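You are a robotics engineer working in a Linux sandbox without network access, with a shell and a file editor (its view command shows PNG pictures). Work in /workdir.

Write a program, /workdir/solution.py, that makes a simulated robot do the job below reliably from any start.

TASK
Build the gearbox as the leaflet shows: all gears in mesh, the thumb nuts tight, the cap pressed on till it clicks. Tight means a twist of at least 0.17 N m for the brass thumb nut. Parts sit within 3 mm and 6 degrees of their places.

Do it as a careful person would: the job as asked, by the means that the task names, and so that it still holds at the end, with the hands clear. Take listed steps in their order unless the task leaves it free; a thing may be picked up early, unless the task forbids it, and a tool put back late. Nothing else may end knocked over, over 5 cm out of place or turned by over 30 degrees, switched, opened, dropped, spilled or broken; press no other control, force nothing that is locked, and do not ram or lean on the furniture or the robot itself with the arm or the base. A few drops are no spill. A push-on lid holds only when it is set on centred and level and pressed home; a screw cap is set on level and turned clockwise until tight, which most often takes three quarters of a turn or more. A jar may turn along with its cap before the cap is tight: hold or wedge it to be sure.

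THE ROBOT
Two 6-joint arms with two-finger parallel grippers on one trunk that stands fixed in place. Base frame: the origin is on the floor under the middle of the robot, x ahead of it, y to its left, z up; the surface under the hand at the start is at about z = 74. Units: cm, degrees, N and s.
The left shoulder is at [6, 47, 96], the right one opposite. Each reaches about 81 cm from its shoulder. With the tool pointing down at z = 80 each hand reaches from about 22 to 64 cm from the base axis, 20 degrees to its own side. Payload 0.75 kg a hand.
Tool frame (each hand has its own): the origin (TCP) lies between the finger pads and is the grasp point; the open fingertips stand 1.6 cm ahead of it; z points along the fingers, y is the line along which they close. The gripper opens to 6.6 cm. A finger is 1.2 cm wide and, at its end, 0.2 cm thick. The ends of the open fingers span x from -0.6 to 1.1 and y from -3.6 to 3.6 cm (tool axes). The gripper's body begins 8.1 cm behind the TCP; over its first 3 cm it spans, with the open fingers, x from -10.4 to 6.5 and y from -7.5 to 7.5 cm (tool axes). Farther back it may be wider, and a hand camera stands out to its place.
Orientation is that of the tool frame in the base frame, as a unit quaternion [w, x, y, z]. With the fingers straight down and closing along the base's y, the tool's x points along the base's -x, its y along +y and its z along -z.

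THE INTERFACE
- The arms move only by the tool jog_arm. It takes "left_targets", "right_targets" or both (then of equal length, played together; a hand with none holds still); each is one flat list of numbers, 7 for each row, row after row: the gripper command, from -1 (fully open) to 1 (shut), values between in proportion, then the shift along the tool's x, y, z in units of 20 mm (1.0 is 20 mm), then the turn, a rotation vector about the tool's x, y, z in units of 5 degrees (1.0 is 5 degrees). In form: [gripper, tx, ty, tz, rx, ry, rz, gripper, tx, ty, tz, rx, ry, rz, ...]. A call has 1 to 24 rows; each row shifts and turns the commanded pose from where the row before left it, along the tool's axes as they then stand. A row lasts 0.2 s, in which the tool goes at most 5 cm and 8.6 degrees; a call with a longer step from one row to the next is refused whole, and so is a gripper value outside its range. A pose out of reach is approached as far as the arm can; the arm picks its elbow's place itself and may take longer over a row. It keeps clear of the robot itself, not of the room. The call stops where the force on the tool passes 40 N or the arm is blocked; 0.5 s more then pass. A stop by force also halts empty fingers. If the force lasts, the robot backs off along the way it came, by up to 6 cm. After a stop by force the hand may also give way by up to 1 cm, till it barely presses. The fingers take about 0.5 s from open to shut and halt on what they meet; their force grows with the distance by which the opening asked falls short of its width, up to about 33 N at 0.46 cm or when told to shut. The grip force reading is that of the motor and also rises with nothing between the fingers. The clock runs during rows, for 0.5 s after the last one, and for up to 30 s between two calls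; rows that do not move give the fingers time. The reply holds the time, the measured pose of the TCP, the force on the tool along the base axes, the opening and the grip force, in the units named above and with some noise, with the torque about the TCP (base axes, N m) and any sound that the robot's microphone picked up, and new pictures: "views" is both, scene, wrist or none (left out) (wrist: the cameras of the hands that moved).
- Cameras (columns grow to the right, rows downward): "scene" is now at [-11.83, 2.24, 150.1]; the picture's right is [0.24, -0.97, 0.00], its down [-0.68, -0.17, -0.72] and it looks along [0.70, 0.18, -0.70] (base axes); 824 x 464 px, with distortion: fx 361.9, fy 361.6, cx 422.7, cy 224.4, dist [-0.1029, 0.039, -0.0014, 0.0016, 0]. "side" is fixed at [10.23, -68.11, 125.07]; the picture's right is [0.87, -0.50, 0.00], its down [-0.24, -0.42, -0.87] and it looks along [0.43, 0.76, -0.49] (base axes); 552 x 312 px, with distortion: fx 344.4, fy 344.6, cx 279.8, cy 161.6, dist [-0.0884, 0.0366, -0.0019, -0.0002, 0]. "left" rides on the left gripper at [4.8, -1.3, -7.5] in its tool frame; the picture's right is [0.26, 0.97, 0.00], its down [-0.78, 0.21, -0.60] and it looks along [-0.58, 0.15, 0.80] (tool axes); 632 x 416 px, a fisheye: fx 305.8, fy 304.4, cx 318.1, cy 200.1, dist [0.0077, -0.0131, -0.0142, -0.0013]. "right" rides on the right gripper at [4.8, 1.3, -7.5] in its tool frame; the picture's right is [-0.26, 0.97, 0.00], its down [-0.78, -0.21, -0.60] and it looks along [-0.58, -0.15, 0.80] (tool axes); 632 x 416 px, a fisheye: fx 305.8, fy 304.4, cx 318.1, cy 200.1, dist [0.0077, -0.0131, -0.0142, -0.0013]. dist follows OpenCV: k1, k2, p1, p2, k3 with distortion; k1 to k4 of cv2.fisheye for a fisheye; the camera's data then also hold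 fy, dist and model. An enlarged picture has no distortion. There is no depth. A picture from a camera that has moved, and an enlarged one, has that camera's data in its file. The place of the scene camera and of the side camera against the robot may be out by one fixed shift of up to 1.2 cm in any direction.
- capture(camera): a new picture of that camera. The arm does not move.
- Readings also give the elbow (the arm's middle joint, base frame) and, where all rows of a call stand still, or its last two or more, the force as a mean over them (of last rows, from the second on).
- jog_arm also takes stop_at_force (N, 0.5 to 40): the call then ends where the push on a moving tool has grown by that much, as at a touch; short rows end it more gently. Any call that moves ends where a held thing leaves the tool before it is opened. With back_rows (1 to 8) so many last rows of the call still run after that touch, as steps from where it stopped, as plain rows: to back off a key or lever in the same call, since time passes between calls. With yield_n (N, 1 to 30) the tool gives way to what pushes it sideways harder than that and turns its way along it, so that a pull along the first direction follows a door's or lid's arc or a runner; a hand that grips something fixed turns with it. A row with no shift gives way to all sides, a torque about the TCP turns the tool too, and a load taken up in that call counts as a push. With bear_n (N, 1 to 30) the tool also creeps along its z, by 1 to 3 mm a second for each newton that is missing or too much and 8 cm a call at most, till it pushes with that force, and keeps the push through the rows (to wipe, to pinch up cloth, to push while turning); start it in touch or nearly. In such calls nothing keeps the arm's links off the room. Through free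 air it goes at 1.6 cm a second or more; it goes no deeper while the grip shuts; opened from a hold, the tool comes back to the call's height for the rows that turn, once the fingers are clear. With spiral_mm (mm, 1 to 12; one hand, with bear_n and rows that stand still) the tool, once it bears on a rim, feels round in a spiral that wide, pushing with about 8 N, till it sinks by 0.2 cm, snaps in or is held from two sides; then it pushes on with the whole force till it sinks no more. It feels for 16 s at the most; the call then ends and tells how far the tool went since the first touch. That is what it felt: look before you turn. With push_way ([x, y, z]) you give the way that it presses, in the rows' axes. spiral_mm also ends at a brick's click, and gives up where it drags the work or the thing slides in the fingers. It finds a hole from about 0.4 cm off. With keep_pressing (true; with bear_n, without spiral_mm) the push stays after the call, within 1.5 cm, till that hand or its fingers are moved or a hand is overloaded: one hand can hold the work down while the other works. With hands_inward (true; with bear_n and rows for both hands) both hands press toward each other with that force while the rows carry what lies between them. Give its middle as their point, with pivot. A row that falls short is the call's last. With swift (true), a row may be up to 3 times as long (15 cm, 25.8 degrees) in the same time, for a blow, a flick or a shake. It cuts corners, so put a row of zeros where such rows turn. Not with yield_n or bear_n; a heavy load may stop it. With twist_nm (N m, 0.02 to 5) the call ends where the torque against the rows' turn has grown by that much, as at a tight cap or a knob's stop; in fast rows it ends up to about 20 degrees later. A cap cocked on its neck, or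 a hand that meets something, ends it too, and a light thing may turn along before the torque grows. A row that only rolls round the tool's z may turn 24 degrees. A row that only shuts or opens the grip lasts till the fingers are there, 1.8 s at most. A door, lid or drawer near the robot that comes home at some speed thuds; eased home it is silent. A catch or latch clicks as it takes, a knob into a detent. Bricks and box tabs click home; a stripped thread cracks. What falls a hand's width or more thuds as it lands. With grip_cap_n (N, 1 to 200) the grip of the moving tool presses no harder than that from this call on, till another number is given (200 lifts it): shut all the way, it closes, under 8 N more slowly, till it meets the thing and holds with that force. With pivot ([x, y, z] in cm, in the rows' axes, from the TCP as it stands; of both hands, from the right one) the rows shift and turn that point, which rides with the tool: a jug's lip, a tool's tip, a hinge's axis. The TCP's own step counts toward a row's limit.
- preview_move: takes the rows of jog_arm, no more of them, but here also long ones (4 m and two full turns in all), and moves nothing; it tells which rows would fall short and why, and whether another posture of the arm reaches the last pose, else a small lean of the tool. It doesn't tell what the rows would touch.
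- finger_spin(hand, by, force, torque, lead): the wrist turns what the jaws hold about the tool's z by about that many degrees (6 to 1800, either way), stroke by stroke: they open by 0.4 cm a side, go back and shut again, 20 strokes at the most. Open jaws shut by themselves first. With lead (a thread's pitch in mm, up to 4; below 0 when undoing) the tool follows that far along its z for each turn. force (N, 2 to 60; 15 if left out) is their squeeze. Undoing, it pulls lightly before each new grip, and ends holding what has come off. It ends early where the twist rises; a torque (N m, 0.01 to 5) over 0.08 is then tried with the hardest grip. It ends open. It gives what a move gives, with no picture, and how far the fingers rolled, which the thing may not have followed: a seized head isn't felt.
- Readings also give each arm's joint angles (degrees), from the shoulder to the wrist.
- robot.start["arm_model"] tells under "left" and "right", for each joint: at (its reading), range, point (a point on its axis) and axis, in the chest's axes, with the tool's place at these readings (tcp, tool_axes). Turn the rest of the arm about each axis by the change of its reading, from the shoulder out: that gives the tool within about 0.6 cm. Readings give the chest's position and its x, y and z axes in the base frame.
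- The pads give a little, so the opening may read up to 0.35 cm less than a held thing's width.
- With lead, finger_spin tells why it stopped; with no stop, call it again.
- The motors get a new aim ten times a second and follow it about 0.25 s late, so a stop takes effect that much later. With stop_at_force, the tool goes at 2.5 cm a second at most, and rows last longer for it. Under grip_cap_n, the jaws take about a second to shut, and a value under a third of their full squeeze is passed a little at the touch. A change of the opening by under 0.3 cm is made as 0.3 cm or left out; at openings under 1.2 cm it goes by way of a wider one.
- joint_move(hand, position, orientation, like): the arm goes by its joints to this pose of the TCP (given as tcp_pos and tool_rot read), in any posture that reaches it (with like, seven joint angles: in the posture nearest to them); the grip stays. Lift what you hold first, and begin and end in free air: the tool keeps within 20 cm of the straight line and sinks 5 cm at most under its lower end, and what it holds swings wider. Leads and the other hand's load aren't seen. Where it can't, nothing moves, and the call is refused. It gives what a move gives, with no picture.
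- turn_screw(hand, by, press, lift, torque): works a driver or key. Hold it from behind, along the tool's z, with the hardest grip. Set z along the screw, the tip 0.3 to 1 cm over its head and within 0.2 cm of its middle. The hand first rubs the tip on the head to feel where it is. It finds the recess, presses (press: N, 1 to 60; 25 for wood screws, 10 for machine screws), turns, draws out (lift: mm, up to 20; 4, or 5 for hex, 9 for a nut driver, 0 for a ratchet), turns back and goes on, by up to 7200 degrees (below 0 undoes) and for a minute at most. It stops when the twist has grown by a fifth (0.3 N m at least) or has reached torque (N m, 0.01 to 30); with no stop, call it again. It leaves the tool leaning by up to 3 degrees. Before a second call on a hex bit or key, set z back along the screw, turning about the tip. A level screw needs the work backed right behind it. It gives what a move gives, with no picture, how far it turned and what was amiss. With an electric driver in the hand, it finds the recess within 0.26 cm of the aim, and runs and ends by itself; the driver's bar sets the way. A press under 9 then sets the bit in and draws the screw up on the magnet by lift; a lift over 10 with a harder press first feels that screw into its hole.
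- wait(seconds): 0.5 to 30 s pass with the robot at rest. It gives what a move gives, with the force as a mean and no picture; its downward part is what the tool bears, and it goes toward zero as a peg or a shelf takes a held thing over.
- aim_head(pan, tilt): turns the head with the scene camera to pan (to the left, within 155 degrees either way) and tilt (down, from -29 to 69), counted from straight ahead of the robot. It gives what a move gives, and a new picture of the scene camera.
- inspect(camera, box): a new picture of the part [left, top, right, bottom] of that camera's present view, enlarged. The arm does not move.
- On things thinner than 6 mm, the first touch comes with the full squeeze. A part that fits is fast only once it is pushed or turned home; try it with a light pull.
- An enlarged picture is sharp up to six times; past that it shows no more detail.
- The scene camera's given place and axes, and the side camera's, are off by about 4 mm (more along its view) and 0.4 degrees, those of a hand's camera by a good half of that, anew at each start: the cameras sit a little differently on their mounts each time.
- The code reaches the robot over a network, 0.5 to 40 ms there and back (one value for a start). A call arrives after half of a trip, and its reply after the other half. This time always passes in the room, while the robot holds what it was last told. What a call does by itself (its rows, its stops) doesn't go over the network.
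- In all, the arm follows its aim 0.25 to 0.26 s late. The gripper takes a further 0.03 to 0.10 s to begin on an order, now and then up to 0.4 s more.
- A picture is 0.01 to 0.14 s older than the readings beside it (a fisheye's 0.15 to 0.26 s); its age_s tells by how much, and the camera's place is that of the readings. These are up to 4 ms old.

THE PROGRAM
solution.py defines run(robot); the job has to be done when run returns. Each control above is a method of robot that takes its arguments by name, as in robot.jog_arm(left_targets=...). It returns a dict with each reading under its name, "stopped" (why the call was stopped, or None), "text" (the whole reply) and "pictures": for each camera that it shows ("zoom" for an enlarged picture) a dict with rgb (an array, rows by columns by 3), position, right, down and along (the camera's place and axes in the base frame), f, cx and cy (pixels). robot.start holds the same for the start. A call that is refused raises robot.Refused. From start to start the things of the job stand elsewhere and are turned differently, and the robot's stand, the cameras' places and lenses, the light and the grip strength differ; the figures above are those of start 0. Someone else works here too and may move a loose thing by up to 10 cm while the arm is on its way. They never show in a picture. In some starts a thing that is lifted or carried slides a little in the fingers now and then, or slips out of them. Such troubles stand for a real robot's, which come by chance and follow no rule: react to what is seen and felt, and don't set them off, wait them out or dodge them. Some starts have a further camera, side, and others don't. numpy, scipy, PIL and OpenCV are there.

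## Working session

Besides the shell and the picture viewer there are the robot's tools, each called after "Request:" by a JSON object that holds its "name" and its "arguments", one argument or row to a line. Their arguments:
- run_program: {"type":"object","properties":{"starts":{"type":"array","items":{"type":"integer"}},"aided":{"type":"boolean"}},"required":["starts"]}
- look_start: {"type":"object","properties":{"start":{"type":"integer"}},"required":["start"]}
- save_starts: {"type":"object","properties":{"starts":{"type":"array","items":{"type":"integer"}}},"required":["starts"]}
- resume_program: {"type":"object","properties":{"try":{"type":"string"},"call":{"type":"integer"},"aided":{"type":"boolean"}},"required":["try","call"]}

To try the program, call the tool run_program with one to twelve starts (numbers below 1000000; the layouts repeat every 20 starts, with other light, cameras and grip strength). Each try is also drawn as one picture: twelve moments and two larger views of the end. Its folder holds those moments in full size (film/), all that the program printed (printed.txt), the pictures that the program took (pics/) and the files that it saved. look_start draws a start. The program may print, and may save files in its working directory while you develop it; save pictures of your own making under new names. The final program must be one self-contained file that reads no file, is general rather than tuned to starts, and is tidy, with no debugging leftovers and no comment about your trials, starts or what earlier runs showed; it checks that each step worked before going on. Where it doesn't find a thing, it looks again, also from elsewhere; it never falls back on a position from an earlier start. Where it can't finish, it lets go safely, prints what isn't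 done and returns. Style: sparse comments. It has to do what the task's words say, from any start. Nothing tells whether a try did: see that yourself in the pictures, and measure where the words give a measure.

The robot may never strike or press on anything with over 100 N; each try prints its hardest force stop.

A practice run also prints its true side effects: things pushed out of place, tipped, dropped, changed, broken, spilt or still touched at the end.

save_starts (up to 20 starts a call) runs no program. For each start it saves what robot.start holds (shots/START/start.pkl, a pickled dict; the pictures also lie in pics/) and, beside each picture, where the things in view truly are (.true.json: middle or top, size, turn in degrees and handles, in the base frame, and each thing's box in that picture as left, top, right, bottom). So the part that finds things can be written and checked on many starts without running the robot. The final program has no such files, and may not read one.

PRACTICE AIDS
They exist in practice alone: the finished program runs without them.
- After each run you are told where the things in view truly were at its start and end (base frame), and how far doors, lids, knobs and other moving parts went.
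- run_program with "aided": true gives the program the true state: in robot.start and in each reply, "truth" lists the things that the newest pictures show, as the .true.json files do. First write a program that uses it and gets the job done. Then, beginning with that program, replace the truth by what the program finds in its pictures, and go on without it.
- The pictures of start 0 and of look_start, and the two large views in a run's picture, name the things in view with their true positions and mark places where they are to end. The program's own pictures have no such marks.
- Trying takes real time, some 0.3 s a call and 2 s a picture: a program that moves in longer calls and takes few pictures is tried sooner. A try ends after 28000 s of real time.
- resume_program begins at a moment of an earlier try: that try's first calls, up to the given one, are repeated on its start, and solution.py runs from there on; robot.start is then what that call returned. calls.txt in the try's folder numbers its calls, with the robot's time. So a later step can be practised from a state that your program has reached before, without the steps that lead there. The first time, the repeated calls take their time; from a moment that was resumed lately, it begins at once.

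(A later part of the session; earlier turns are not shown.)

```bash
cd /workdir; cat src/d_arm.py
```

```text
class Setback(Exception):
    """A step went wrong and has to be tried afresh."""


def tool_down(yaw, lean=0.0):
    """The tool's axes with the camera looking along `yaw` and the fingers leaning that way."""
    return rot(Z * yaw) @ rot(-Y * lean) @ np.diag([-1.0, 1, -1])


def between(A, B, share):
    return pose(A[:3, 3] + share * (B[:3, 3] - A[:3, 3]), A[:3, :3] @ rot(share * rotvec(inv(A) @ B)))


class Chain:
    """The kinematics of one arm's six moving joints."""
    JOINTS = [0, 1, 3, 4, 5, 6]

    def __init__(self, model, chest):
        self.zero = np.array(model['at'])[self.JOINTS]
        self.range = np.array(model['range'])[self.JOINTS]
        self.points = np.array(model['point'])[self.JOINTS] + chest
        self.axes = np.array([a / np.linalg.norm(a) for a in np.array(model['axis'])[self.JOINTS]])
        self.tool = pose(np.array(model['tcp']) + chest, Rotation.from_matrix(np.array(model['tool_axes']).T).as_matrix())
        self.shoulder = self.points[1]
        self.length = norm(self.points[2] - self.points[1]) + norm(self.points[4] - self.points[2])
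        self.hand = norm(self.tool[:3, 3] - self.points[4])

    def forward(self, q):
        """The tool's pose, its Jacobian and the places of the joints."""
        R, t, axes, points = np.eye(3), np.zeros(3), [], []
        for axis, point, angle in zip(self.axes, self.points, q - self.zero):
            axes.append(R @ axis)
            points.append(R @ point + t)
            R = R @ rot(axis * angle)
            t = points[-1] - R @ point
        T, axes, points = pose(t, R) @ self.tool, np.array(axes), np.array(points)
        return T, np.vstack([np.radians(np.cross(axes, T[:3, 3] - points)).T, axes.T]), points

    def inverse(self, goal, q):
        for _ in range(40):
            T, J, _ = self.forward(q)
            step = np.linalg.solve(J.T @ J + 1e-5 * np.eye(6), J.T @ difference(goal, T))
            q = q + step * min(1, 15 / (np.abs(step).max() + 1e-9))
            if np.abs(step).max() < 1e-3:
                break
        return q

    def stretch(self, T):
        """How far the wrist is from the shoulder with the tool at T."""
        return norm(T[:3, 3] - self.hand * T[:3, 2] - self.shoulder)


class Arm:
    """One arm, steered in joint space against the slack that friction gives each joint."""

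    def __init__(self, robot, side):
        self.robot, self.side = robot, side
        self.chain = Chain(robot.start['arm_model'][side], np.array(robot.start['chest position']))
        self.error = np.zeros(15)
        self.slack = np.array([[-0.15, -1.5, -0.3, -0.25, -0.35, -0.25], [0.15, 0.4, 0.45, 0.25, 0.15, 0.25]])
        self.grip = -1.0
        self.read(robot.start)
        self.lens = robot.start['pictures'][side]
        self.mount = inv(self.told) @ camera_pose(self.lens)
        self.command = self.q.copy()
        self.sent = self.chain.forward(self.q)[0]

    def read(self, reply):
        self.reply = reply
        self.gap = reply[self.side + '_finger_gap']
        w, x, y, z = reply[self.side + '_tool_rot']
        self.told = pose(reply[self.side + '_tcp_pos'], Rotation.from_quat([x, y, z, w]).as_matrix())
        q = np.array(reply[self.side + '_joint angles'])[Chain.JOINTS]
        T, J, _ = self.chain.forward(q)
        weight = np.repeat([100, 20], 3)
        self.q = q + np.linalg.lstsq(np.vstack([J * weight[:, None], 25 * np.eye(6)]),
                                     np.r_[difference(self.told, T) * weight, np.zeros(6)], rcond=None)[0]

    @property
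    def tool(self):
        return pose(self.error[12:]) @ self.chain.forward(self.q + self.error[:6])[0]

    def camera(self, q, error):
        return pose(error[12:]) @ self.chain.forward(q + error[:6])[0] @ nudge(error[6:12]) @ self.mount

    def look(self, point, radius):
        """An enlarged picture of everything within `radius` of `point`."""
        self.send([self.command])
        T = self.camera(self.q, self.error)
        p = apply(inv(T), point)
        picture = enlarge(self.robot, self.side, self.lens, p / p[2], radius * norm(p) / p[2] ** 2)
        view = View(picture['rgb'], picture['f'], (picture['cx'], picture['cy']), T)
        view.cover(hand_solids(round(self.gap, 1))[:4], self.tool, 0.12)
        return view

    def azimuth(self, p):
        return bearing_of(p - self.chain.shoulder)

    def distance(self, p):
        return np.linalg.norm(p[..., :2] - self.chain.shoulder[:2], axis=-1)

    def stretch(self, T):
        return self.chain.stretch(pose(-self.error[12:]) @ T)

    def open(self, gap):
        self.grip = float(np.clip(1 - gap / 3.3, -1, 1))
        self.send([self.command])

    def shut(self):
        self.grip = 1.0
        self.send([self.command] * 2)

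    def joints_for(self, T, near):
        return self.chain.inverse(pose(-self.error[12:]) @ T, near + self.error[:6]) - self.error[:6]

    def send(self, commands, **options):
        rows = []
        for q in commands:
            goal, start = self.chain.forward(q)[0], self.sent
            d = offset(inv(start) @ goal)
            count = int(max(norm(d[:3]) / 4.9, norm(d[3:]) / 8.5)) + 1
            for k in range(count):
                T = between(start, goal, (k + 1) / count)
                rows.append(np.r_[self.grip, offset(inv(self.sent) @ T) / np.repeat([2, 5], 3)])
                self.sent = T
        self.command = np.array(commands[-1])
        for k in range(0, len(rows), 24):
            targets = {self.side + '_targets': np.ravel(rows[k:k + 24]).tolist()}
            self.read(self.robot.jog_arm(views='none', **targets, **options))
            if self.reply['stopped']:
                self.command, self.sent = self.q.copy(), self.told
                raise Setback(self.reply['stopped'])

    def follow(self, path, gain=0.4):
        """Runs through joint targets, leading each joint by its slack, and learns that slack."""
        command, last, run, commands = self.command, self.q, np.zeros(6), []
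        for q in path:
            step = np.where(np.abs(q - last) > 0.08, q - last, 0)
            run = np.where(step * run < 0, 0, run) + step
            command = np.where(step != 0, q + np.where(step > 0, self.slack[1], self.slack[0]), command)
            last = last + step
            commands.append(command)
        self.send(commands)
        for side, sign in enumerate((-1, 1)):
            self.slack[side] += (run * sign > 0.2) * gain * (command - self.q - self.slack[side])

    def move(self, *goals, pace=3.5):
        path, q, start = [], self.q, self.tool
        for goal in goals:
            d = offset(inv(start) @ goal)
            count = int(max(norm(d[:3]) / pace, norm(d[3:]) / 7.5)) + 1
            for k in range(count):
                q = self.joints_for(between(start, goal, (k + 1) / count), q)
                path.append(q)
            start = goal
        self.follow(path)

    def shift(self, d, rows=1):
        goal = pose(d) @ self.sent
        self.send([self.chain.inverse(between(self.sent, goal, (k + 1) / rows), self.command) for k in range(rows)])

    def jump(self, T):
        q = self.joints_for(T, self.q)
        T = self.chain.forward(q)[0]
        x, y, z, w = Rotation.from_matrix(T[:3, :3]).as_quat()
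        self.read(self.robot.joint_move(hand=self.side, position=T[:3, 3].tolist(), orientation=[w, x, y, z],
                                        like=np.insert(q, 2, 0).tolist()))
        self.command, self.sent = q, T

    def miss(self, point, target):
        """How far beside `target` the shoulder joint alone would lower `point` of the tool, and its height over it."""
        T, J, _ = self.chain.forward(self.q + self.error[:6])
        way = J[:3, 1] + np.cross(np.radians(J[3:, 1]), T[:3, :3] @ point)
        d = target - apply(self.tool, point)
        return d - way * d[2] / way[2], -d[2]

    def line_up(self, goal, point, tolerance, height=0.55):
        """Brings `point` of the tool to rest just over the place that it has with the tool at `goal`."""
        target = apply(goal, point)
        hover = pose(height * (Z + 0.35 * heading(self.azimuth(target)))) @ goal
        for _ in range(3):
            if self.miss(point, target)[1] < height + 1.6:
                self.move(pose(2.2 * Z) @ hover, pace=1.5)
            self.move(pose(0.9 * Z) @ hover, pace=1.5)
            gain, last = 1.0, None
            for _ in range(12):
                miss, over = self.miss(point, target)
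                log('   line', miss[:2] * 10, round(over * 10, 1))  #dbg
                if over < 0.12:
                    break
                if norm(miss) < tolerance and over < height + 0.35:
                    return
                gain = min(gain * 1.6, 3) if last is not None and norm(miss - last) < 0.3 * norm(last) else 1.0
                sink = max(over - height, 0) * (over > height + 0.3)
                self.shift(miss * min(gain, 1 + 0.15 / (norm(miss) + 1e-9)) - sink * (Z + 0.35 * heading(self.azimuth(target))))
                last = miss
            else:
                return

    def dip(self, drop):
        """Lowers the tool by the shoulder joint alone, which keeps it in line."""
        J = self.chain.forward(self.q)[1]
        self.send([self.command - np.eye(6)[1] * drop / J[2, 1]])

    def sink(self, z, point, overrun):
        """Lowers `point` of the tool to the height z. Gives how far short of it something held it up."""
        start = apply(self.tool, point)[2]
        budget = start - z + overrun
        for _ in range(14):
            short = apply(self.tool, point)[2] - z
            log('   sink', round(short * 10, 1), round(budget * 10, 1), self.reply[self.side + '_contact_force'])  #dbg
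            if short < 0.1 or budget < 0.05:
                break
            step = min(max(short, 0.2), 0.7, budget)
            self.shift(-Z * step)
            budget -= step
        return apply(self.tool, point)[2] - z
```

```bash
cd /workdir; cat src/e_table.py src/f_rig.py
```

```text
def opened(mask, rows, columns):
    return cv2.morphologyEx(np.uint8(mask), cv2.MORPH_OPEN, np.ones((rows, columns), np.uint8))


class Chart:
    """A picture of the table redrawn as seen from straight above."""
    CELL, CORNER, SIZE = 0.25, np.array([18.0, -60.0]), (230, 480)
    # hue and its tolerance, least and most saturation, least and most brightness against the table
    TINTS = dict(base=(0, 180, 0, 0.2, 0.3, 0.92), ring=(222, 22, 0.25, 1, 0.3, 9), cover=(0, 180, 0, 0.18, 1.0, 9),
                 sun=(44, 14, 0.62, 1, 0.3, 9), planet=(19, 12, 0.4, 1, 0.3, 9), crank=(0, 14, 0.25, 1, 0.5, 9),
                 bearing=(0, 16, 0.27, 1, 0.55, 9), cap=(130, 40, 0.2, 1, 0.3, 9), nut=(39, 16, 0.66, 1, 0.3, 9))

    def __init__(self, view, table):
        self.view, self.table = view, table
        self.cells = np.moveaxis(np.indices(self.SIZE), 0, -1) * self.CELL + self.CORNER
        self.smooth = cv2.GaussianBlur(view.rgb, (0, 0), 1.0)
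        self.wood = np.median(self.colours(0)[60:160, 160:360].reshape(-1, 3), 0)
        self.leaflet = self.behind_leaflets()
        bare = self.tinted(0, 38, 13, 0.11, 0.62, 0.5, 1.25) | self.tinted(0, 0, 180, 0, 0.2, 0.93, 1.25)
        labels = cv2.connectedComponents(opened(bare & ~self.leaflet, 5, 5), connectivity=4)[1]
        self.bare = labels == np.bincount(labels[60:160, 160:360].ravel(), minlength=2)[1:].argmax() + 1

    def colours(self, height):
        uv = self.view.project(np.dstack([self.cells, np.full(self.SIZE, self.table + height)]))
        return cv2.remap(self.smooth, np.float32(uv), None, cv2.INTER_LINEAR)

    def tinted(self, height, hue, tolerance, pale, vivid, dark, bright):
        balanced = np.float32(self.colours(height) / self.wood * (1, 0.89, 0.71))
        h, s, v = cv2.split(cv2.cvtColor(balanced, cv2.COLOR_RGB2HSV))
        return (np.abs(wrap(h - hue)) <= tolerance) & (s >= pale) & (s <= vivid) & (v > dark) & (v < bright)

    def behind_leaflets(self):
        """The cells beyond the long thin shadows at the leaflets' feet."""
        dark = np.uint8(self.tinted(0, 0, 180, 0, 1, 0.01, 0.45) & (self.cells[..., 0] > 48))
        lines = cv2.HoughLinesP(dark - opened(dark, 8, 8), 1, np.pi / 360, 80, minLineLength=88, maxLineGap=28)
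        feet = np.zeros(self.SIZE, np.uint8)
        for u0, v0, u1, v1 in [] if lines is None else lines.reshape(-1, 4):
            if abs(v1 - v0) < 0.2 * abs(u1 - u0):
                more = np.array([u1 - u0, v1 - v0]) / np.hypot(u1 - u0, v1 - v0) * 30
                cv2.line(feet, np.int32((u0, v0) - more).tolist(), np.int32((u1, v1) + more).tolist(), 1)
        return np.maximum.accumulate(feet) > 0

    def raster(self, outlines, margin):
        mask = np.zeros(self.SIZE, np.uint8)
        for outline in outlines:
            hull = cv2.convexHull(np.int32((np.asarray(outline)[:, :2] - self.CORNER)[:, ::-1] / self.CELL))
            cv2.fillPoly(mask, [hull], 1)
            cv2.polylines(mask, [hull], True, 1, int(2 * margin / self.CELL) + 1)
        return mask > 0

    def clutter(self, known, area):
        """Points on the highest things that would fit the patches which no `known` points explain."""
        eye = self.view.T[:3, 3]
        shadows = [eye + (P - eye) * (self.table - eye[2]) / (P[:, 2:] - eye[2]) for P in known]
        patch = opened(~self.bare & ~self.leaflet & ~self.raster(shadows, 1.3) & area, 7, 7)
        points, standing = [np.zeros((0, 3))], patch > 0
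        for height in np.arange(1, 16, 2.0):
            k = (eye[2] - self.table) / (eye[2] - self.table - height)
            cell = np.float32((eye[:2] + (self.cells - eye[:2]) * k - self.CORNER) / self.CELL)
            standing &= cv2.remap(patch, cell[..., 1], cell[..., 0], cv2.INTER_NEAREST) > 0
            cells = self.cells[::4, ::4][standing[::4, ::4]]
            points.append(np.c_[cells, np.full(len(cells), self.table + height + 0.5)])
        feet = self.cells[:, ::6][np.diff(self.leaflet[:, ::6], axis=0, prepend=False)]
        points += [np.c_[feet + (0.35 * height, 0), np.full(len(feet), self.table + height)] for height in range(1, 30, 2)]
        return np.vstack(points)

    def candidates(self, kind, foot, taken):
        """Middles of the patches that have the part's colour and size, the likeliest first."""
        shape = SHAPES[kind]
        mask = np.float32(self.tinted(foot + min(shape.height, 1.2), *self.TINTS[kind]))
        n = int((1.3 * shape.radius + 1) / self.CELL)
        r = np.hypot(*np.indices((2 * n + 1, 2 * n + 1)) - n) / n
        score = cv2.GaussianBlur(cv2.filter2D(mask, -1, (1 - 2 * r ** 2) * (r < 1) / n ** 2), (0, 0), 1.5)
        peaks = (score == cv2.dilate(score, np.ones((n | 1, n | 1), np.uint8))) & (score > 0.02)
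        rim = (r > 0.75) & (r < 1)
        peaks &= (cv2.filter2D(np.float32(self.bare), -1, rim / rim.sum()) > (0.08 if foot else 0.4)) & ~self.leaflet
        for centre, radius in taken:
            peaks &= np.linalg.norm(self.cells - centre[:2], axis=2) > radius
        ranked = sorted(zip(self.cells[peaks], score[peaks]), key=lambda peak: -peak[1])
        return [(np.r_[p, self.table + foot], s) for p, s in ranked]

    def find(self, kind, count, foot=0.0, taken=()):
        """Poses of up to `count` upright parts of one kind, outside the circles `taken`."""
        shape, period, fits, found = SHAPES[kind], PERIODS[kind], [], []
        for p, tint in self.candidates(kind, foot, taken)[:2 * count + 5]:
            guesses = [pose(p, yaw=a) @ pose(-shape.middle) for a in np.arange(0, max(period, 1), min(6, period / 4) or 1)]
            view = self.view.crop(p + Z * shape.height / 2, shape.radius + shape.height / 2 + 2.5)
            sigma = [1, 1, 1 if kind == 'base' else 0.01, 0.3, 0.3, 5 if period else 0.01]
            fit = view.locate(alone(kind), guesses, 2.2 if shape.radius > 2 else 1.2, sigma, level=True)
            fits.append((fit.support + 0.3 * min(tint, 0.5), fit.T))
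        for quality, T in sorted(fits, key=lambda fit: -fit[0]):
            if quality > 0.55 and all(norm(T[:3, 3] - other[:3, 3]) > 1.5 for other in found):
                found.append(T)
        return found[:count]


class Rig:
    """A Kalman filter over both arms' joint and camera errors and the pose of the gearbox base."""
    SPREAD = np.array([1.2, 0.5, 0.5, 3.3, 2.2, 3.5, 0.2, 0.2, 0.2, 0.3, 0.3, 0.3, 0.5, 0.4, 0.15])

    def __init__(self, arms, base):
        self.arms = arms
        self.state = np.r_[np.zeros(30), base[:3, 3], yaw_of(base)]
        self.covariance = np.diag(np.r_[self.SPREAD, self.SPREAD, 1, 1, 1, 1] ** 2)
        self.random = np.random.default_rng(0)

    def errors(self, arm, state):
        return state[15 * self.arms.index(arm):][:15]

    @property
    def base(self):
        return pose(self.state[30:33], yaw=self.state[33])

    def loosen(self, shift, turn):
        self.covariance[30:, 30:] += np.diag([shift, shift, 0, turn]) ** 2

    def update(self, predict, measured, information):
        noise = np.linalg.inv(information + 1e-3 * np.eye(6)) + np.diag(np.repeat([0.02, 0.06], 3) ** 2)
        x, back = self.state, inv(measured)
        for _ in range(4):
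            miss = offset(back @ predict(x))
            H = np.column_stack([(offset(back @ predict(x + e)) - miss) * 100 for e in np.eye(34) / 100])
            gain = self.covariance @ H.T @ np.linalg.inv(H @ self.covariance @ H.T + noise)
            x = self.state - gain @ (miss + H @ (self.state - x))
        self.state, self.covariance = x, self.covariance - gain @ H @ self.covariance
        self.covariance = (self.covariance + self.covariance.T) / 2
        for arm in self.arms:
            arm.error = self.errors(arm, x)

    def see_base(self, arm, view, parts, others=()):
        """Finds the base with `parts` on it in a hand camera's picture and learns from it."""
        def predict(x):
            return inv(arm.camera(arm.q, self.errors(arm, x))) @ pose(x[30:33], yaw=x[33])

        expected = view.T @ predict(self.state)
        guesses = [view.T @ predict(x) for x in self.random.multivariate_normal(self.state, self.covariance, 200)]
        shift, turn = np.std([offset(inv(expected) @ T) for T in guesses], 0).reshape(2, 3).max(1)
        guesses = [expected] + guesses[:int(6 * turn ** 2)]
        sigma = np.repeat([0.3 + shift, 1 + turn], 3)
        reaches = (14, 12, 9, 9, 6, 4, 3, 2) if turn > 1 else (9, 6, 4, 3, 2)
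        fits = [view.refine(parts, T, sigma, others, reaches=reaches)
                for T in view.search(parts, guesses, min(0.6 + 2 * shift, 4), others, keep=8 if turn > 1 else 2)]
        fit = max(fits, key=lambda fit: fit.support, default=None)
        if fit is None or fit.support < 0.45:
            return None
        self.update(predict, inv(view.T) @ fit.T, fit.information)
        self.fit = fit  #dbg
        view.T = arm.camera(arm.q, arm.error)
        return fit.support

    def see_fingers(self, arm, view):
        parts = [(finger, np.eye(4)) for finger in fingers(arm.gap)]
        view.masked[:] = 0
        fit = view.locate(parts, [arm.tool], 0.8, np.repeat([0.3, 0.5], 3))
        self.fit = fit  #dbg
        if fit.support > 0.4:
            self.update(lambda x: inv(nudge(self.errors(arm, x)[6:12]) @ arm.mount), inv(view.T) @ fit.T, fit.information)
        return fit.support
```

```bash
cd /workdir; cat src/g_bench.py dbg.py body1.py
```

```text
COUNTS = dict(ring=1, cover=1, sun=1, crank=1, planet=3, bearing=4, cap=1, nut=3)
WIDTHS = dict(base=0.85, bearing=2.2, ring=1.43, planet=2.2, sun=1.9, cover=1.58, nut=2.35, crank=1.48, cap=2.0)
PINCH = np.array([0.3, 0, TIP])
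PEDESTAL = 1.2


def grips(kind):
    """Where the fingertips may take a part, as poses in its frame; they close along y."""
    if kind == 'base':
        return [pose((-9.6, 0, 1.8), yaw=side) for side in (90, -90)]
    if kind == 'ring':
        return [pose(5.885 * heading(a) + 0.6 * Z, yaw=a + side) for a in range(5, 360, 10) for side in (90, -90)]
    if kind == 'cover':
        return [pose(2.5 * heading(a) + 1.45 * Z, yaw=a + side) for a in (0, 120, 240) for side in (0, 180)]
    if kind == 'crank':
        return [pose((2.4, 0, 0.2), yaw=side) for side in (0, 180)]
    height = dict(bearing=0.12, planet=1.45, sun=3.4, nut=0.5, cap=0.35)[kind]
    return [pose(height * Z, yaw=a) for a in range(0, 360, 15)]


def hand_on(grip, lean):
    return grip @ pose(0.4 * abs(np.sin(np.radians(lean))) * Z, tool_down(0, lean)) @ pose(-PINCH)


def tool_yaw(T):
    return bearing_of(T[:3, 1]) - 90


def turns(T, period):
    return [T @ pose(yaw=a) for a in range(0, 360, period or 15)]


class Part:
    def __init__(self, kind, T):
        self.kind, self.T, self.shape = kind, T, SHAPES[kind]

    @property
    def place(self):
        return self.T[:3, 3]

    @property
    def points(self):
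        return apply(self.T, self.shape.points[::3])


Plan = namedtuple('Plan', 'cost arm hand target')


class Bench:
    """What lies where, and how the arms get about, look, take and let go."""

    def __init__(self, robot):
        self.robot = robot
        self.arms = [Arm(robot, 'left'), Arm(robot, 'right')]
        self.loose, self.fitted, self.clutter = [], [], np.zeros((0, 3))
        self.rig = self.busy = None

    @property
    def table(self):
        return self.rig.base[2, 3]

    @property
    def assembly(self):
        return alone('base') + [(part.shape, part.T) for part in self.fitted]

    def assembly_points(self):
        return np.vstack([apply(self.rig.base @ T, shape.points[::2]) for shape, T in self.assembly])

    def obstacles(self, skip=None):
        return np.vstack([self.clutter, self.assembly_points()] + [part.points for part in self.loose if part is not skip])

    def rest_pose(self, arm):
        return pose((20, np.sign(arm.chain.shoulder[1]) * 40, 105), tool_down(0))

    def use(self, arm):
        """Clears the other arm out of the way."""
        if self.busy not in (None, arm):
            self.travel(self.busy, self.rest_pose(self.busy))
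        self.busy = arm

    def start(self):
        for arm in self.arms:
            arm.jump(self.rest_pose(arm))
        view = panorama(self.robot)
        base = Chart(view, 74).find('base', 1)[0]
        self.rig = Rig(self.arms, base)
        for arm in self.arms:
            self.calibrate(arm)
        self.head = self.rig.base @ inv(base) @ view.T
        self.survey(view)

    def calibrate(self, arm):
        self.use(arm)
        arm.grip, middle, seen = -0.3, self.rig.base[:3, 3] + Z, 0
        azimuth = arm.azimuth(middle)
        for turn, lean in [(0, 25), (35, 24), (-35, 24), (0, 6)] * 2:
            poses = [pose(middle - back * heading(azimuth + 0.6 * turn) + 14 * Z, tool_down(azimuth + turn, lean))
                     for back in range(7, 30)]
            arm.move(min(poses, key=lambda T: arm.stretch(T) > 56))
            seen += self.rig.see_base(arm, arm.look(middle, 11), self.assembly) is not None
            if seen == 4:
                break
        arm.open(2.4)
        support = self.rig.see_fingers(arm, arm.look(apply(arm.tool, (0.3, 0, 0.5)), 3.2))
        log('calibrated', arm.side, seen, round(support, 2), arm.error, self.rig.state[30:])  #dbg

    def survey(self, view=None):
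        if view is None:
            self.use(None)
            view = panorama(self.robot)
        view.T = self.head
        chart, self.loose = Chart(view, self.table), []
        taken = [(self.rig.base[:3, 3], 7.5)]
        for kind, count in COUNTS.items():
            count -= sum(part.kind == kind for part in self.fitted)
            for T in chart.find(kind, count, PEDESTAL * (kind == 'bearing'), taken) if count else []:
                self.loose.append(Part(kind, T))
                taken.append((T[:3, 3], min(SHAPES[kind].radius, 2) + 0.5))
        known = [self.assembly_points()] + [part.points for part in self.loose]
        if not self.fitted:
            spots = [part.place for part in self.loose if part.kind == 'bearing']
            self.strip = np.vstack([np.c_[circle(2.3, p, 8), np.full(8, self.table)] for p in spots])
            self.top = chart.raster([np.vstack(known)], 0)
        area = chart.raster([np.vstack([chart.cells[self.top] + (0, y) for y in (0, 22)])], 1)
        self.clutter = chart.clutter(known + [self.strip], area)
        self.chart = chart
        log('survey', [(p.kind, p.place[:2].round(1).tolist()) for p in self.loose])  #dbg

    def clearance(self, T, solids, points):
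        near = points[np.abs(points[:, :2] - T[:2, 3]).max(1) < 20]
        P = apply(inv(T), near[near[:, 2] > min(apply(T, s.corners)[:, 2].min() for s in solids) - 0.05])
        return min(solid.distance(P).min() for solid in solids) if len(P) else 9.0

    def strain(self, arm, T, gap, points):
        """How awkward a pose of the tool is: far out, twisted or close to things."""
        stretch, twist = arm.stretch(T), abs(wrap(tool_yaw(T) - arm.azimuth(T[:3, 3])))
        if stretch > 58 or twist > 140:
            return np.inf
        room = self.clearance(T, hand_solids(round(gap, 1)), points)
        return max(stretch - 53, 0) ** 2 / 8 + 0.3 * (twist / 90) ** 2 + 0.3 * max(1.5 - room, 0) + 8 * max(0.45 - room, 0)

    def plan(self, part, targets, arms=None, leans=(0, 7, 14, 20, 25, 30)):
        """The least awkward way to take a part and to bring it to one of the target poses."""
        points, width, known = self.obstacles(part), WIDTHS[part.kind], {}

        def strain(arm, T, gap):
            key = (arm.side, gap, np.rint(T * 50 + 0.123).astype(int).tobytes())
            if key not in known:
                known[key] = self.strain(arm, T, gap, points)
            return known[key]

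        best = Plan(np.inf, None, None, None)
        for arm in arms or self.arms:
            for lean in leans:
                for hand in [hand_on(grip, lean) for grip in grips(part.kind)]:
                    first = 0.6 * (lean / 20) ** 2 + strain(arm, part.T @ hand, width + 1.3)
                    for target in targets if first < best.cost else []:
                        cost = first + strain(arm, target @ hand, width + 0.7)
                        if cost < best.cost:
                            best = Plan(cost, arm, hand, target)
        return best

    def travel(self, arm, goal, part=None, held=None):
        """Up, across and down to `goal`, no higher than needed."""
        start, points = arm.tool, self.obstacles(part)
        solids = hand_solids(round(max(arm.gap, 3.3 * (1 - arm.grip)), 1))
        if part:
            solids = solids + [Solid(apply(held, np.vstack([part.shape.points, part.shape.points * (1, 1, 0)])[::3]))]
        a, b = (wrap(tool_yaw(T) - arm.azimuth(T[:3, 3])) for T in (start, goal))
        swing = b - a + wrap(arm.azimuth(goal[:3, 3]) - arm.azimuth(start[:3, 3]))
        untwisted = pose(goal[:3, 3], rot(-swing * Z) @ goal[:3, :3])
        way = []
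        for share in np.linspace(0, 1, int(max(norm(goal[:3, 3] - start[:3, 3]) / 3.4, abs(swing) / 7.2)) + 2):
            T = between(start, untwisted, share)
            way.append(pose(T[:3, 3], rot(share * swing * Z) @ T[:3, :3]))
        for level in min(start[2, 3], goal[2, 3]) + np.arange(0, 30, 1.0):
            raised = [pose(max(level - T[2, 3], 0) * Z) @ T for T in way]
            if all(self.clearance(pose(-1.2 * Z) @ T, solids, points) > 0.4 for T in raised[::-1]):
                break
        log(' travel', arm.side, goal[:3, 3], 'level', round(level, 1))  #dbg
        arm.move(*raised, goal)

    def see_base(self, arm, others=()):
        self.rig.loosen(0.3, 1.5)
        view = arm.look(self.rig.base[:3, 3] + 2 * Z, 7.5)
        before = self.rig.base  #dbg
        support = self.rig.see_base(arm, view, self.assembly, others)
        log(' base', support, difference(self.rig.base, before)[[0, 1, 5]], support and offset(inv(self.rig.base) @ view.T @ inv(view.T) @ self.rig.fit.T))  #dbg
        snap('base', view, self.assembly, self.rig.base, others)  #dbg
        if support is None:
            raise Setback('the base is not where it was')
        return view

    def spot(self, arm, part):
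        """Measures a loose part with the hand camera."""
        shape, period = part.shape, PERIODS[part.kind]
        view = arm.look(apply(part.T, shape.middle + Z * shape.height / 2), max(shape.radius, shape.height / 2) + 1.3)
        guesses = [part.T @ pose(yaw=a) for a in (np.arange(-8, 9, 2) if period else [0])]
        fit = view.locate(alone(part.kind), guesses, 1.3, [0.5, 0.5, 0.15, 0.3, 0.3, 4 if period else 0.01], level=True)
        log(' spot', part.kind, round(fit.support, 2), difference(fit.T, part.T))  #dbg
        snap('spot', view, alone(part.kind), fit.T)  #dbg
        if fit.support < 0.4:
            raise Setback(f'the {part.kind} is not where it was')
        part.T = pose(fit.T[:3, 3], yaw=yaw_of(fit.T))

    def take(self, arm, part, hand, width):
        """Closes the fingers on a part. Gives its pose in the tool's frame."""
        goal = part.T @ hand
        target = apply(goal, PINCH)
        arm.line_up(goal, PINCH, 0.1)
        for _ in range(5):
            over = arm.miss(PINCH, target)[1]
            if over < 0.13:
                break
            arm.dip(max(over - 0.04, 0.15))
        log(' take', (apply(arm.tool, PINCH) - target) * 10)  #dbg
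        if over > 0.4:
            raise Setback(f'the fingers do not get down to the {part.kind}')
        arm.shut()
        log(' gap', arm.gap, (apply(arm.tool, PINCH) - target) * 10)  #dbg
        if not -0.5 < arm.gap - width < 0.35:
            raise Setback(f'the fingers missed the {part.kind}')
        held = inv(arm.tool) @ part.T
        held[1, 3] = inv(hand)[1, 3]
        return held

    def pick(self, part, plan):
        arm, width = plan.arm, WIDTHS[part.kind]
        self.use(arm)
        arm.grip = 1 - (width + 1.3) / 3.3
        self.travel(arm, pose(4.5 * Z) @ part.T @ plan.hand, None)
        self.spot(arm, part)
        held = self.take(arm, part, plan.hand, width)
        arm.move(pose(2.5 * Z) @ arm.tool, pace=1.5)
        return held

    def in_hand(self, arm, part, held):
        """Measures how the part sits in the fingers."""
        shape = part.shape
        view = arm.look(apply(arm.tool @ held, shape.middle + Z * shape.height / 2), max(shape.radius, shape.height / 2) + 0.8)
        swings = [(0, a, 0) for a in (-8, -4, 0, 4, 8)] + [(a, 0, 0) for a in (-6, -3, 3, 6)]
        guesses = [arm.tool @ pose(PINCH, rot(swing)) @ pose(-PINCH) @ held for swing in swings]
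        fit = view.locate(alone(part.kind), guesses, 0.6, [0.2, 0.2, 0.15, 3, 3, 4 if PERIODS[part.kind] else 0.01], keep=4)
        log(' hand', part.kind, round(fit.support, 2), arm.gap, difference(inv(arm.tool) @ fit.T, held))  #dbg
        snap('hand', view, alone(part.kind), fit.T)  #dbg
        if fit.support < 0.35:
            raise Setback(f'the {part.kind} has slipped')
        return inv(arm.tool) @ fit.T

    def release(self, arm, width):
        arm.open(width + 0.9)
        arm.move(pose(1.0 * Z) @ arm.tool, pose(4.5 * Z) @ arm.tool, pace=1.5)

    def drag(self, station):
        base = Part('base', self.rig.base)
        plan = self.plan(base, [station])
        arm = plan.arm
        log('drag', plan.cost, arm.side, tilt_of(-plan.hand))  #dbg
        self.use(arm)
        arm.grip = 1 - 2.2 / 3.3
        self.travel(arm, pose(5 * Z) @ base.T @ plan.hand)
        self.see_base(arm)
        base.T = self.rig.base
        held = self.take(arm, base, plan.hand, WIDTHS['base'])
        arm.move(station @ inv(held), pace=1.0)
        T = arm.tool @ held
        self.rig.state[[30, 31, 33]] = T[0, 3], T[1, 3], yaw_of(T)
        self.rig.loosen(0.5, 3)
        self.release(arm, WIDTHS['base'])
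        self.see_base(arm)

import pickle, os, time
np.set_printoptions(suppress=True,linewidth=200,precision=2)
DBG=dict(n=0,calls=0,t=0,truth=None)
def log(*a):
    with open('log.txt','a') as f: print('%d %.0f'%(DBG['calls'],DBG['t']),*[round(float(x),2) if isinstance(x,(float,np.floating)) else x for x in a],file=f)
def snap(name,v,parts,T,others=()):
    DBG['n']+=1; im=v.rgb[:,:,::-1].copy()
    P,D=v.visible(parts,T,others)
    if len(P):
        uv,n=v.normals(P,D,T); m,st=v.nearest_edges(uv,n,2)
        for (u,w),a,b in zip(uv,m,st): cv2.circle(im,(int(u*16),int(w*16)),16,(0,255,0) if abs(a)<1 and b>.4 else (255,0,255),-1,cv2.LINE_AA,4)
    os.makedirs('s',exist_ok=True); f='s/%04d_%s'%(DBG['calls'],name); cv2.imwrite(f+'.jpg',im)
    pickle.dump((dict(rgb=cv2.imencode('.png',v.rgb)[1],f=v.f,centre=v.centre,T=v.T,masked=np.packbits(v.masked>0)),T),open(f+'.pk','wb'))
class Spy:
    def __init__(s,r): s.r=r; s.start=r.start; s.Refused=r.Refused
    def __getattr__(s,k):
        if k.startswith('__') or k=='r': raise AttributeError(k)
        def call(**kw):
            out=getattr(s.r,k)(**kw); DBG['calls']+=1; DBG['t']=out.get('t',DBG['t'])
            if out.get('truth'): DBG['truth']=out['truth']
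            if out.get('stopped'): log('  STOPPED',k,out['stopped'])
            if k in('finger_spin',): log('  TEXT',[l for l in out['text'].split('\n') if not l.startswith(('left_','right_','chest','head','t:'))])
            elif 'sound' in out or 'heard' in out: log('  SOUND',out.get('sound'),out.get('heard'))
            return out
        return call
def truth(*names):
    for t in DBG['truth'] or []:
        if any(n in t['name'] for n in names): log('  TRUE',t['name'],t['centre'],t['yaw'],'tilt',t['tilt'],t['foot_top_z'])
def checkpoint(job,name):
    r=job.robot; job.robot=None; ch=job.__dict__.pop('chart',None)
    for a in job.arms: a.robot=None
    def plain(o): return (type(o).__name__,o.__dict__)
    state=dict(job={k:v for k,v in job.__dict__.items() if k not in('arms','rig','busy','loose','fitted')},
        arms=[{k:v for k,v in a.__dict__.items() if k!='chain'} for a in job.arms],chains=[a.chain.__dict__ for a in job.arms],
        rig=(job.rig.state,job.rig.covariance),busy=job.busy and job.arms.index(job.busy),
        loose=[(p.kind,p.T) for p in job.loose],fitted=[(p.kind,p.T) for p in job.fitted],calls=DBG['calls'],
        chart=ch and (ch.view.rgb,ch.view.f,ch.view.centre,ch.view.T,ch.table))
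    pickle.dump(state,open('cp_%04d_%s.pkl'%(DBG['calls'],name),'wb')); job.robot=r; job.chart=ch
    for a in job.arms: a.robot=r
def restore(cls,robot,f):
    st=pickle.load(open(f,'rb')); job=cls.__new__(cls); job.__dict__.update(st['job']); job.robot=robot; job.arms=[]
    for d,c in zip(st['arms'],st['chains']):
        a=Arm.__new__(Arm); a.__dict__.update(d); a.robot=robot; a.chain=Chain.__new__(Chain); a.chain.__dict__.update(c); job.arms.append(a)
    job.rig=Rig(job.arms,np.eye(4)); job.rig.state,job.rig.covariance=st['rig']; job.busy=None if st['busy'] is None else job.arms[st['busy']]
    job.loose=[Part(*p) for p in st['loose']]; job.fitted=[Part(*p) for p in st['fitted']]; DBG['calls']=st['calls']
    if st['chart']: job.chart=Chart(View(*st['chart'][:4]),st['chart'][4])
    return job
def insert(job,part,seats,entries):
    plan=job.plan(part,[job.rig.base@s for s in seats]); arm=plan.arm
    seat=inv(job.rig.base)@plan.target
    log('INSERT',part.kind,plan.cost,arm.side,'lean',tilt_of(-plan.hand),'stretch',arm.stretch(part.T@plan.hand),arm.stretch(plan.target@plan.hand))
    held=job.pick(part,plan)
    job.travel(arm,pose((entries[0]+2.4)*Z)@job.rig.base@seat@inv(held),part,held)
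    held=job.in_hand(arm,part,held)
    job.see_base(arm,[(part.shape,arm.tool@held)])
    goal=job.rig.base@seat@inv(held); foot=held[:3,3]
    for e in entries:
        arm.line_up(pose(e*Z)@goal,foot,.04)
        arm.dip(arm.miss(foot,apply(goal,foot)+e*Z)[1]+.3)
        log(' dipped',(apply(arm.tool,foot)-apply(goal,foot))*10)
    short=arm.sink(apply(goal,foot)[2],foot,.8)
    log(' short',short,(apply(arm.tool,foot)-apply(goal,foot))*10)
    job.in_hand(arm,part,held)
    job.release(arm,WIDTHS[part.kind])
    job.loose.remove(part)
    view=job.see_base(arm,[(part.shape,job.rig.base@seat)])
    W=job.rig.base@seat; others=[(s,job.rig.base@T) for s,T in job.assembly]
    fit=view.locate(alone(part.kind),[pose(z*Z)@W for z in (0,.4,.8,1.2)],.3,[.05,.05,1,3,3,5 if PERIODS[part.kind] else .01],others)
    snap('seat',view,alone(part.kind),fit.T,others)
    log(' SEAT',fit.support,offset(inv(W)@fit.T)); truth(part.kind,'base')
    part.T=seat; job.fitted.append(part)
def run(robot):
    robot=Spy(robot); job=Bench(robot); job.start(); checkpoint(job,'start')
    job.drag(pose((41,0.5,job.table),yaw=-85)); truth('base'); checkpoint(job,'dragged')
    for p in PINS[[0,1,2,3]]:
        part=[q for q in job.loose if q.kind=='bearing'][0]
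        insert(job,part,turns(pose(np.r_[p,1.33]),0),[1.42])
    checkpoint(job,'bearings')
```

View /workdir/start0/pics/000_scene.png

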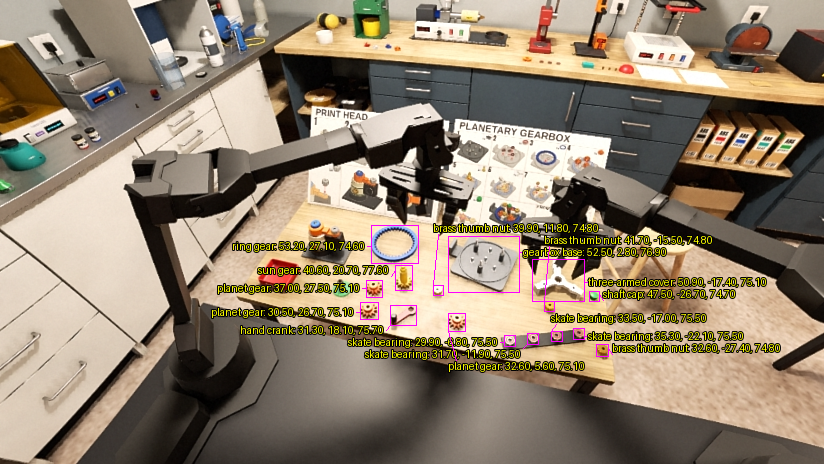

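```bash
cd /workdir; ls runs; cat runs/019_start105/log.txt | head -150 | cut -c1-170; cat dev.py | head -70
```

```text
002_start0
003_start0
004_start0
005_start0
005_start3
006_start3
007_start3
008_start2
009_start0
010_start0
011_start4
012_start4
013_start4
014_start4
015_start0
016_start100
017_start101
017_start102
017_start103
017_start104
017_start105
017_start106
017_start107
017_start108
017_start109
017_start110
018_start111
018_start112
018_start113
018_start114
018_start115
018_start116
018_start117
018_start118
018_start119
019_start105
020_start105
27 29 calibrated left 4 0.81 [-0.76  0.03 -0.11  3.13  1.42  1.91  0.02  0.03 -0.19 -0.35  0.15 -0.27  0.14  0.05  0.  ] [ 46.24   3.1   74.01 -78.81]
27 29  travel left [ 20.  40. 105.] level 88.1
43 49 calibrated right 4 0.85 [ 0.63  0.07  0.04 -2.05  0.78 -1.35 -0.1   0.06  0.03  0.09  0.18  0.04 -0.09 -0.07 -0.03] [ 46.33   3.2   74.1  -78.8 ]
43 49 survey [('ring', [48.7, 29.5]), ('cover', [42.1, -14.1]), ('sun', [34.9, 30.7]), ('crank', [33.9, 19.6]), ('planet', [26.1, 25.4]), ('planet', [26.6, 32.6]), ('plan
43 49 drag 0.46 left 0.0
43 49  travel right [ 20. -40. 105.] level 88.7
44 56  travel left [44.76 12.67 82.5 ] level 82.5
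47 60  base 0.68 [ 0.06 -0.01  0.06] [ 0.   -0.01 -0.03  0.03  0.07  0.01]
48 62    line [ 3.5  -1.48] 13.2
49 62    line [1.32 0.7 ] 5.5
50 63    line [-0.27 -0.33] 2.6
52 65  take [-0.59  0.98 -1.17]
53 66  gap 0.98 [-0.74  1.11 -1.23]
58 71  base 0.62 [1.55 0.13 8.72] [-0.03  0.    0.02  0.06  0.13  0.03]
58 71   TRUE gearbox base [43.7, 3.1, 76.9] -75.0 tilt 0 [74.0, 79.8]
58 71 INSERT bearing 1.01 left lean 20.0 stretch 51.72 53.76
58 71  travel left [25.99 -7.97 81.67] level 80.6
61 76  spot bearing 0.81 [-0.11 -0.05 -0.13  0.01 -0.   -0.  ]
62 78    line [ 1.28 -2.82] 17.7
63 78    line [-1.32  1.01] 6.8
64 79    line [-1.49  0.73] 5.0
65 80    line [-0.99 -0.89] 1.7
66 80    line [ 0.08 -0.62] 1.2
66 80  take [0.07 0.22 1.23]
67 82  gap 2.1 [ 0.17 -0.1   1.18]
68 83  travel left [43.73  1.73 81.26] level 83.9
71 86  hand bearing 0.87 2.1 [-0.06  0.02 -0.05  0.24 -0.37  0.98]
73 87  base 0.66 [-0.04  0.05  0.01] [-0.01 -0.02  0.   -0.09 -0.04  0.04]
75 89    line [-0.44 -1.4 ] 16.2
76 90    line [-2.36  0.  ] 8.3
77 91    line [-1.97 -0.39] 6.4
78 91    line [1.65 0.78] 2.6
79 92    line [1.79 0.64] 2.4
80 93    line [-0.24 -1.23] 2.7
81 94    line [-0.26 -1.23] 2.7
82 94    line [-0.59 -0.5 ] 4.0
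83 95    line [0.49 0.96] 4.3
84 96    line [0.5  1.04] 4.3
85 97    line [0.37 0.87] 4.2
86 97    line [-1.28 -1.01] 3.5
88 99  dipped [ 2.21  1.15 16.51]
88 99    sink 16.5 24.5 [3.5, -3.1, 2.8]
89 100    sink 13.3 17.5 [2.4, -2.5, 5.9]
90 100    sink 13.0 10.5 [-2.9, 4.2, 11.6]
91 101    sink 11.7 3.5 [-3.5, 5.2, 15.2]
92 102    sink 7.6 0.0 [-5.9, 5.5, 14.7]
92 102  short 0.76 [ 5.41 -3.03  7.57]
94 102  hand bearing 0.8 2.07 [-0.11 -0.01 -0.5   2.66  1.22  1.59]
98 106  base 0.68 [0.01 0.02 0.06] [-0.   -0.   -0.01 -0.03  0.03  0.  ]
98 106  SEAT 0.22 [ 0.13  0.25  0.33  1.52 -0.12  0.94]
98 106   TRUE gearbox base [43.7, 3.1, 76.9] -75.0 tilt 0 [74.0, 79.8]
98 106   TRUE skate bearing [28.2, 2.9, 75.5] -100.0 tilt 0 [75.2, 75.9]
98 106   TRUE skate bearing [27.3, -2.5, 75.5] -100.0 tilt 0 [75.2, 75.9]
98 106   TRUE skate bearing [45.3, 1.6, 76.3] -62.0 tilt 90 [74.9, 77.8]
98 106   TRUE skate bearing [25.4, -13.1, 75.5] -100.0 tilt 0 [75.2, 75.9]
98 106 INSERT bearing 2.18 left lean 25.0 stretch 54.69 51.95
98 106  travel left [ 25.03 -13.15  81.67] level 83.3
101 110  spot bearing 0.8 [-0.21  0.06 -0.09 -0.   -0.01  0.  ]
102 111    line [ 2.45 -2.78] 13.5
103 112    line [ 2.2  -0.74] 5.1
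104 112    line [-0.34  0.1 ] 2.8
109 116  take [ 0.84 -1.57  2.89]
110 117  gap 2.07 [ 1.15 -1.57  2.76]
111 118  travel left [47.08  2.69 81.44] level 80.7
114 122  hand bearing 0.79 2.07 [-0.01  0.03 -0.04 -0.5  -0.18 -1.44]
116 123  base 0.63 [-0.   -0.04  0.06] [ 0.   -0.01 -0.01 -0.05 -0.06 -0.  ]
117 125    line [ 2.91 -1.86] 22.5
118 125    line [-1.75  1.81] 9.3
119 126    line [0.05 0.58] 1.5
120 127    line [0.12 0.61] 1.1
122 129    line [ 1.39 -1.14] 18.9
123 129    line [-1.4   1.64] 11.0
124 130    line [0.1  0.37] 3.3
125 131  dipped [-0.7  -0.26 12.85]
125 131    sink 12.9 20.9 [0.1, 1.8, 3.9]
126 132    sink 10.2 13.9 [-5.3, 6.6, 8.1]
127 132    sink 8.1 6.9 [-10.4, 12.0, 13.4]
128 133    sink 5.3 0.0 [-9.3, 10.8, 15.0]
128 133  short 0.53 [ 2.03 -2.27  5.31]
130 134  hand bearing 0.56 2.07 [-0.04 -0.   -0.29  0.2  -0.05 -0.07]
134 137  base 0.59 [-0.01 -0.   -0.05] [-0.   -0.01 -0.   -0.06  0.03  0.  ]
134 137  SEAT 0.77 [ 0.1  -0.22  0.66 -1.76 -0.14 -0.14]
134 137   TRUE gearbox base [43.7, 3.1, 76.9] -75.0 tilt 0 [74.0, 79.8]
134 137   TRUE skate bearing [28.2, 2.9, 75.5] -100.0 tilt 0 [75.2, 75.9]
134 137   TRUE skate bearing [27.3, -2.5, 75.5] -100.0 tilt 0 [75.2, 75.9]
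134 137   TRUE skate bearing [45.6, 0.0, 75.5] -132.0 tilt 0 [75.2, 75.9]
134 137   TRUE skate bearing [47.6, 2.7, 76.6] -78.0 tilt 1 [76.2, 77.0]
134 137 INSERT bearing 0.84 left lean 20.0 stretch 47.12 48.39
134 137  travel left [26.85 -2.68 81.67] level 83.7
137 141  spot bearing 0.72 [-0.07  0.08 -0.13  0.02  0.01 -0.  ]
138 142    line [ 0.57 -2.97] 15.6
139 143    line [ 0.5  -0.49] 6.1
144 147  take [-0.55 -1.15  2.97]
145 148  gap 2.07 [-0.7  -1.22  2.61]
146 149  travel left [40.99  4.16 81.42] level 81.4
149 152  hand bearing 0.8 2.07 [-0.06  0.02 -0.06 -0.27 -0.23 -1.03]
151 153  base 0.58 [ 0.02  0.   -0.02] [ 0.   -0.   -0.   -0.06  0.   -0.01]
152 155    line [ 3.44 -0.67] 24.5
153 155    line [-1.03  3.19] 10.0
154 156    line [-0.97 -0.05] 3.3
155 157    line [-1.15 -0.57] 2.6
156 158    line [-1.1  -0.83] 2.3
157 158    line [ 0.55 -0.45] 0.8
159 160    line [ 3.09 -1.44] 21.7
160 161    line [0.31 1.19] 5.1
161 162    line [-0.77  0.  ] 3.6
162 163    line [-0.63 -0.51] 2.7
163 163    line [-0.57 -0.56] 2.6
164 164    line [-0.69 -0.84] 2.3
165 165    line [-0.09 -0.53] 2.2
166 166    line [-0.05 -0.55] 1.9
167 166    line [ 0.39 -0.22] 1.4
168 167    line [ 0.71 -0.21] 0.1
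170 169    line [ 2.29 -0.36] 17.8
171 170    line [0.85 1.02] 5.8
172 170    line [0.43 0.73] 4.8
173 171    line [ 0.08 -0.05] 3.7
174 172  dipped [-0.22  1.43 12.99]
174 172    sink 13.0 21.0 [-1.7, 1.8, 5.0]
175 173    sink 11.1 14.0 [-4.4, 5.5, 6.6]
176 173    sink 7.1 7.0 [-8.5, 9.8, 13.0]
177 174    sink 2.5 0.0 [-9.6, 10.6, 16.3]
177 174  short 0.25 [ 1.89 -1.71  2.51]
179 175  hand bearing 0.77 2.07 [-0.02  0.   -0.24 -0.14  0.36 -0.02]
183 178  base 0.49 [ 0.01 -0.03  0.1 ] [-0.   -0.01  0.01 -0.08 -0.05 -0.03]
183 178  SEAT 0.8 [ 0.1  -0.12  0.42 -0.23  0.14  0.07]
183 178   TRUE gearbox base [43.7, 3.1, 76.9] -75.0 tilt 0 [74.0, 79.8]
183 178   TRUE skate bearing [28.2, 2.9, 75.5] -100.0 tilt 0 [75.2, 75.9]
183 178   TRUE skate bearing [41.5, 4.3, 76.3] -89.0 tilt 0 [75.9, 76.7]
183 178   TRUE skate bearing [45.6, 0.0, 75.5] -132.0 tilt 0 [75.2, 75.9]
183 178   TRUE skate bearing [47.6, 2.7, 76.6] -78.0 tilt 1 [76.2, 77.0]
183 178 INSERT bearing 0.84 right lean 20.0 stretch 47.06 51.88
183 178  travel left [ 20.  40. 105.] level 82.2
184 183  travel right [27.78  2.17 81.67] level 81.7
187 188  spot bearing 0.85 [ 0.04  0.33 -0.04 -0.03  0.03  0.  ]
188 189    line [2.68 2.97] 14.3
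189 190    line [ 0.97 -0.65] 6.0
190 190    line [-0.69 -1.  ] 6.0
191 191    line [-0.83 -1.29] 6.0
192 192    line [-0.06 -0.12] 3.5
195 194  take [ 1.26 -0.64  0.86]
196 195  gap 2.07 [-0.05 -1.5  -0.87]
197 196  travel right [42.73 -2.38 81.08] level 81.1
200 199  hand bearing 0.81 2.07 [-0.04 -0.01 -0.05 -0.5  -0.44 -0.98]
202 200  base 0.66 [ 0.    0.04 -0.1 ] [-0.01 -0.   -0.   -0.02  0.08  0.  ]
203 201    line [2.02 1.81] 14.2
204 202    line [-0.07  0.23] 5.1
205 202  dipped [ 0.65  0.77 13.67]
205 202    sink 13.7 21.7 [-3.8, -5.0, 4.0]
206 203    sink 11.6 14.7 [-2.1, -1.0, 8.4]
import pickle, json, glob, sys, os, time
for f in [f[9:] for f in sorted(glob.glob('/workdir/src/*.py'))]: exec(open('/workdir/'+f).read())
np.set_printoptions(suppress=True,linewidth=200,precision=2)
def loadpic(f):
    if f.endswith('.pkl'): p=pickle.load(open(f,'rb'))[0]
    else:
        p=json.load(open(f[:-4]+'.json')); p['rgb']=cv2.imread(f)[:,:,::-1].copy()
    return View(p['rgb'],p['f'],(p['cx'],p['cy']),camera_pose(p))
def darkmask(v):
    m=np.uint8(cv2.GaussianBlur(v.rgb,(0,0),2).max(2)<48)
    m=cv2.morphologyEx(m,cv2.MORPH_OPEN,np.ones((9,9),np.uint8))
    n,l,st,_=cv2.connectedComponentsWithStats(m)
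    for i in range(1,n):
        if st[i,4]>8000: v.masked|=np.uint8(l==i)
    v.masked=cv2.dilate(v.masked,np.ones((15,15),np.uint8))
def draw(v,parts,T,others=(),im=None,s=1,col=None):
    if im is None: im=cv2.resize(v.rgb[:,:,::-1],None,fx=s,fy=s,interpolation=cv2.INTER_CUBIC).copy()
    P,D=v.visible(parts,T,others)
    if len(P)==0: return im
    uv,n=v.normals(P,D,T); m,st=v.nearest_edges(uv,n,2)
    for (u,w),a,b in zip(uv,m,st):
        cv2.circle(im,(int(((u+.5)*s-.5)*16),int(((w+.5)*s-.5)*16)),16,col or ((0,255,0) if abs(a)<1 and b>.4 else (255,0,255)),-1,cv2.LINE_AA,4)
    return im
def tile(ims,cols,out,maxw=1900):
    h=max(i.shape[0] for i in ims); w=max(i.shape[1] for i in ims); rows=(len(ims)+cols-1)//cols
    M=np.zeros((rows*h,cols*w,3),np.uint8)
    for k,i in enumerate(ims):
        r,c=divmod(k,cols); M[r*h:r*h+i.shape[0],c*w:c*w+i.shape[1]]=i
    if M.shape[1]>maxw: M=cv2.resize(M,None,fx=maxw/M.shape[1],fy=maxw/M.shape[1],interpolation=cv2.INTER_AREA)
    cv2.imwrite(out,M)
KIND={'gearbox base':'base','skate bearing':'bearing','ring gear':'ring','planet gear':'planet','sun gear':'sun','three-armed cover':'cover','hand crank':'crank','brass thumb nut':'nut','shaft cap':'cap'}
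def true_pose(t):
    k=KIND[t['name']]; p=np.r_[t['centre'][:2],t['foot_top_z'][0]]
    if k=='base': p=p+1.4*heading(t['yaw'])
    if k=='crank': p=p-2.25*heading(t['yaw'])
    if k=='cover': return k,pose(p-1.3*heading(t['yaw']-90),yaw=t['yaw']-90)
    return k,pose(p,yaw=t['yaw'])
I4=np.eye(4)
```

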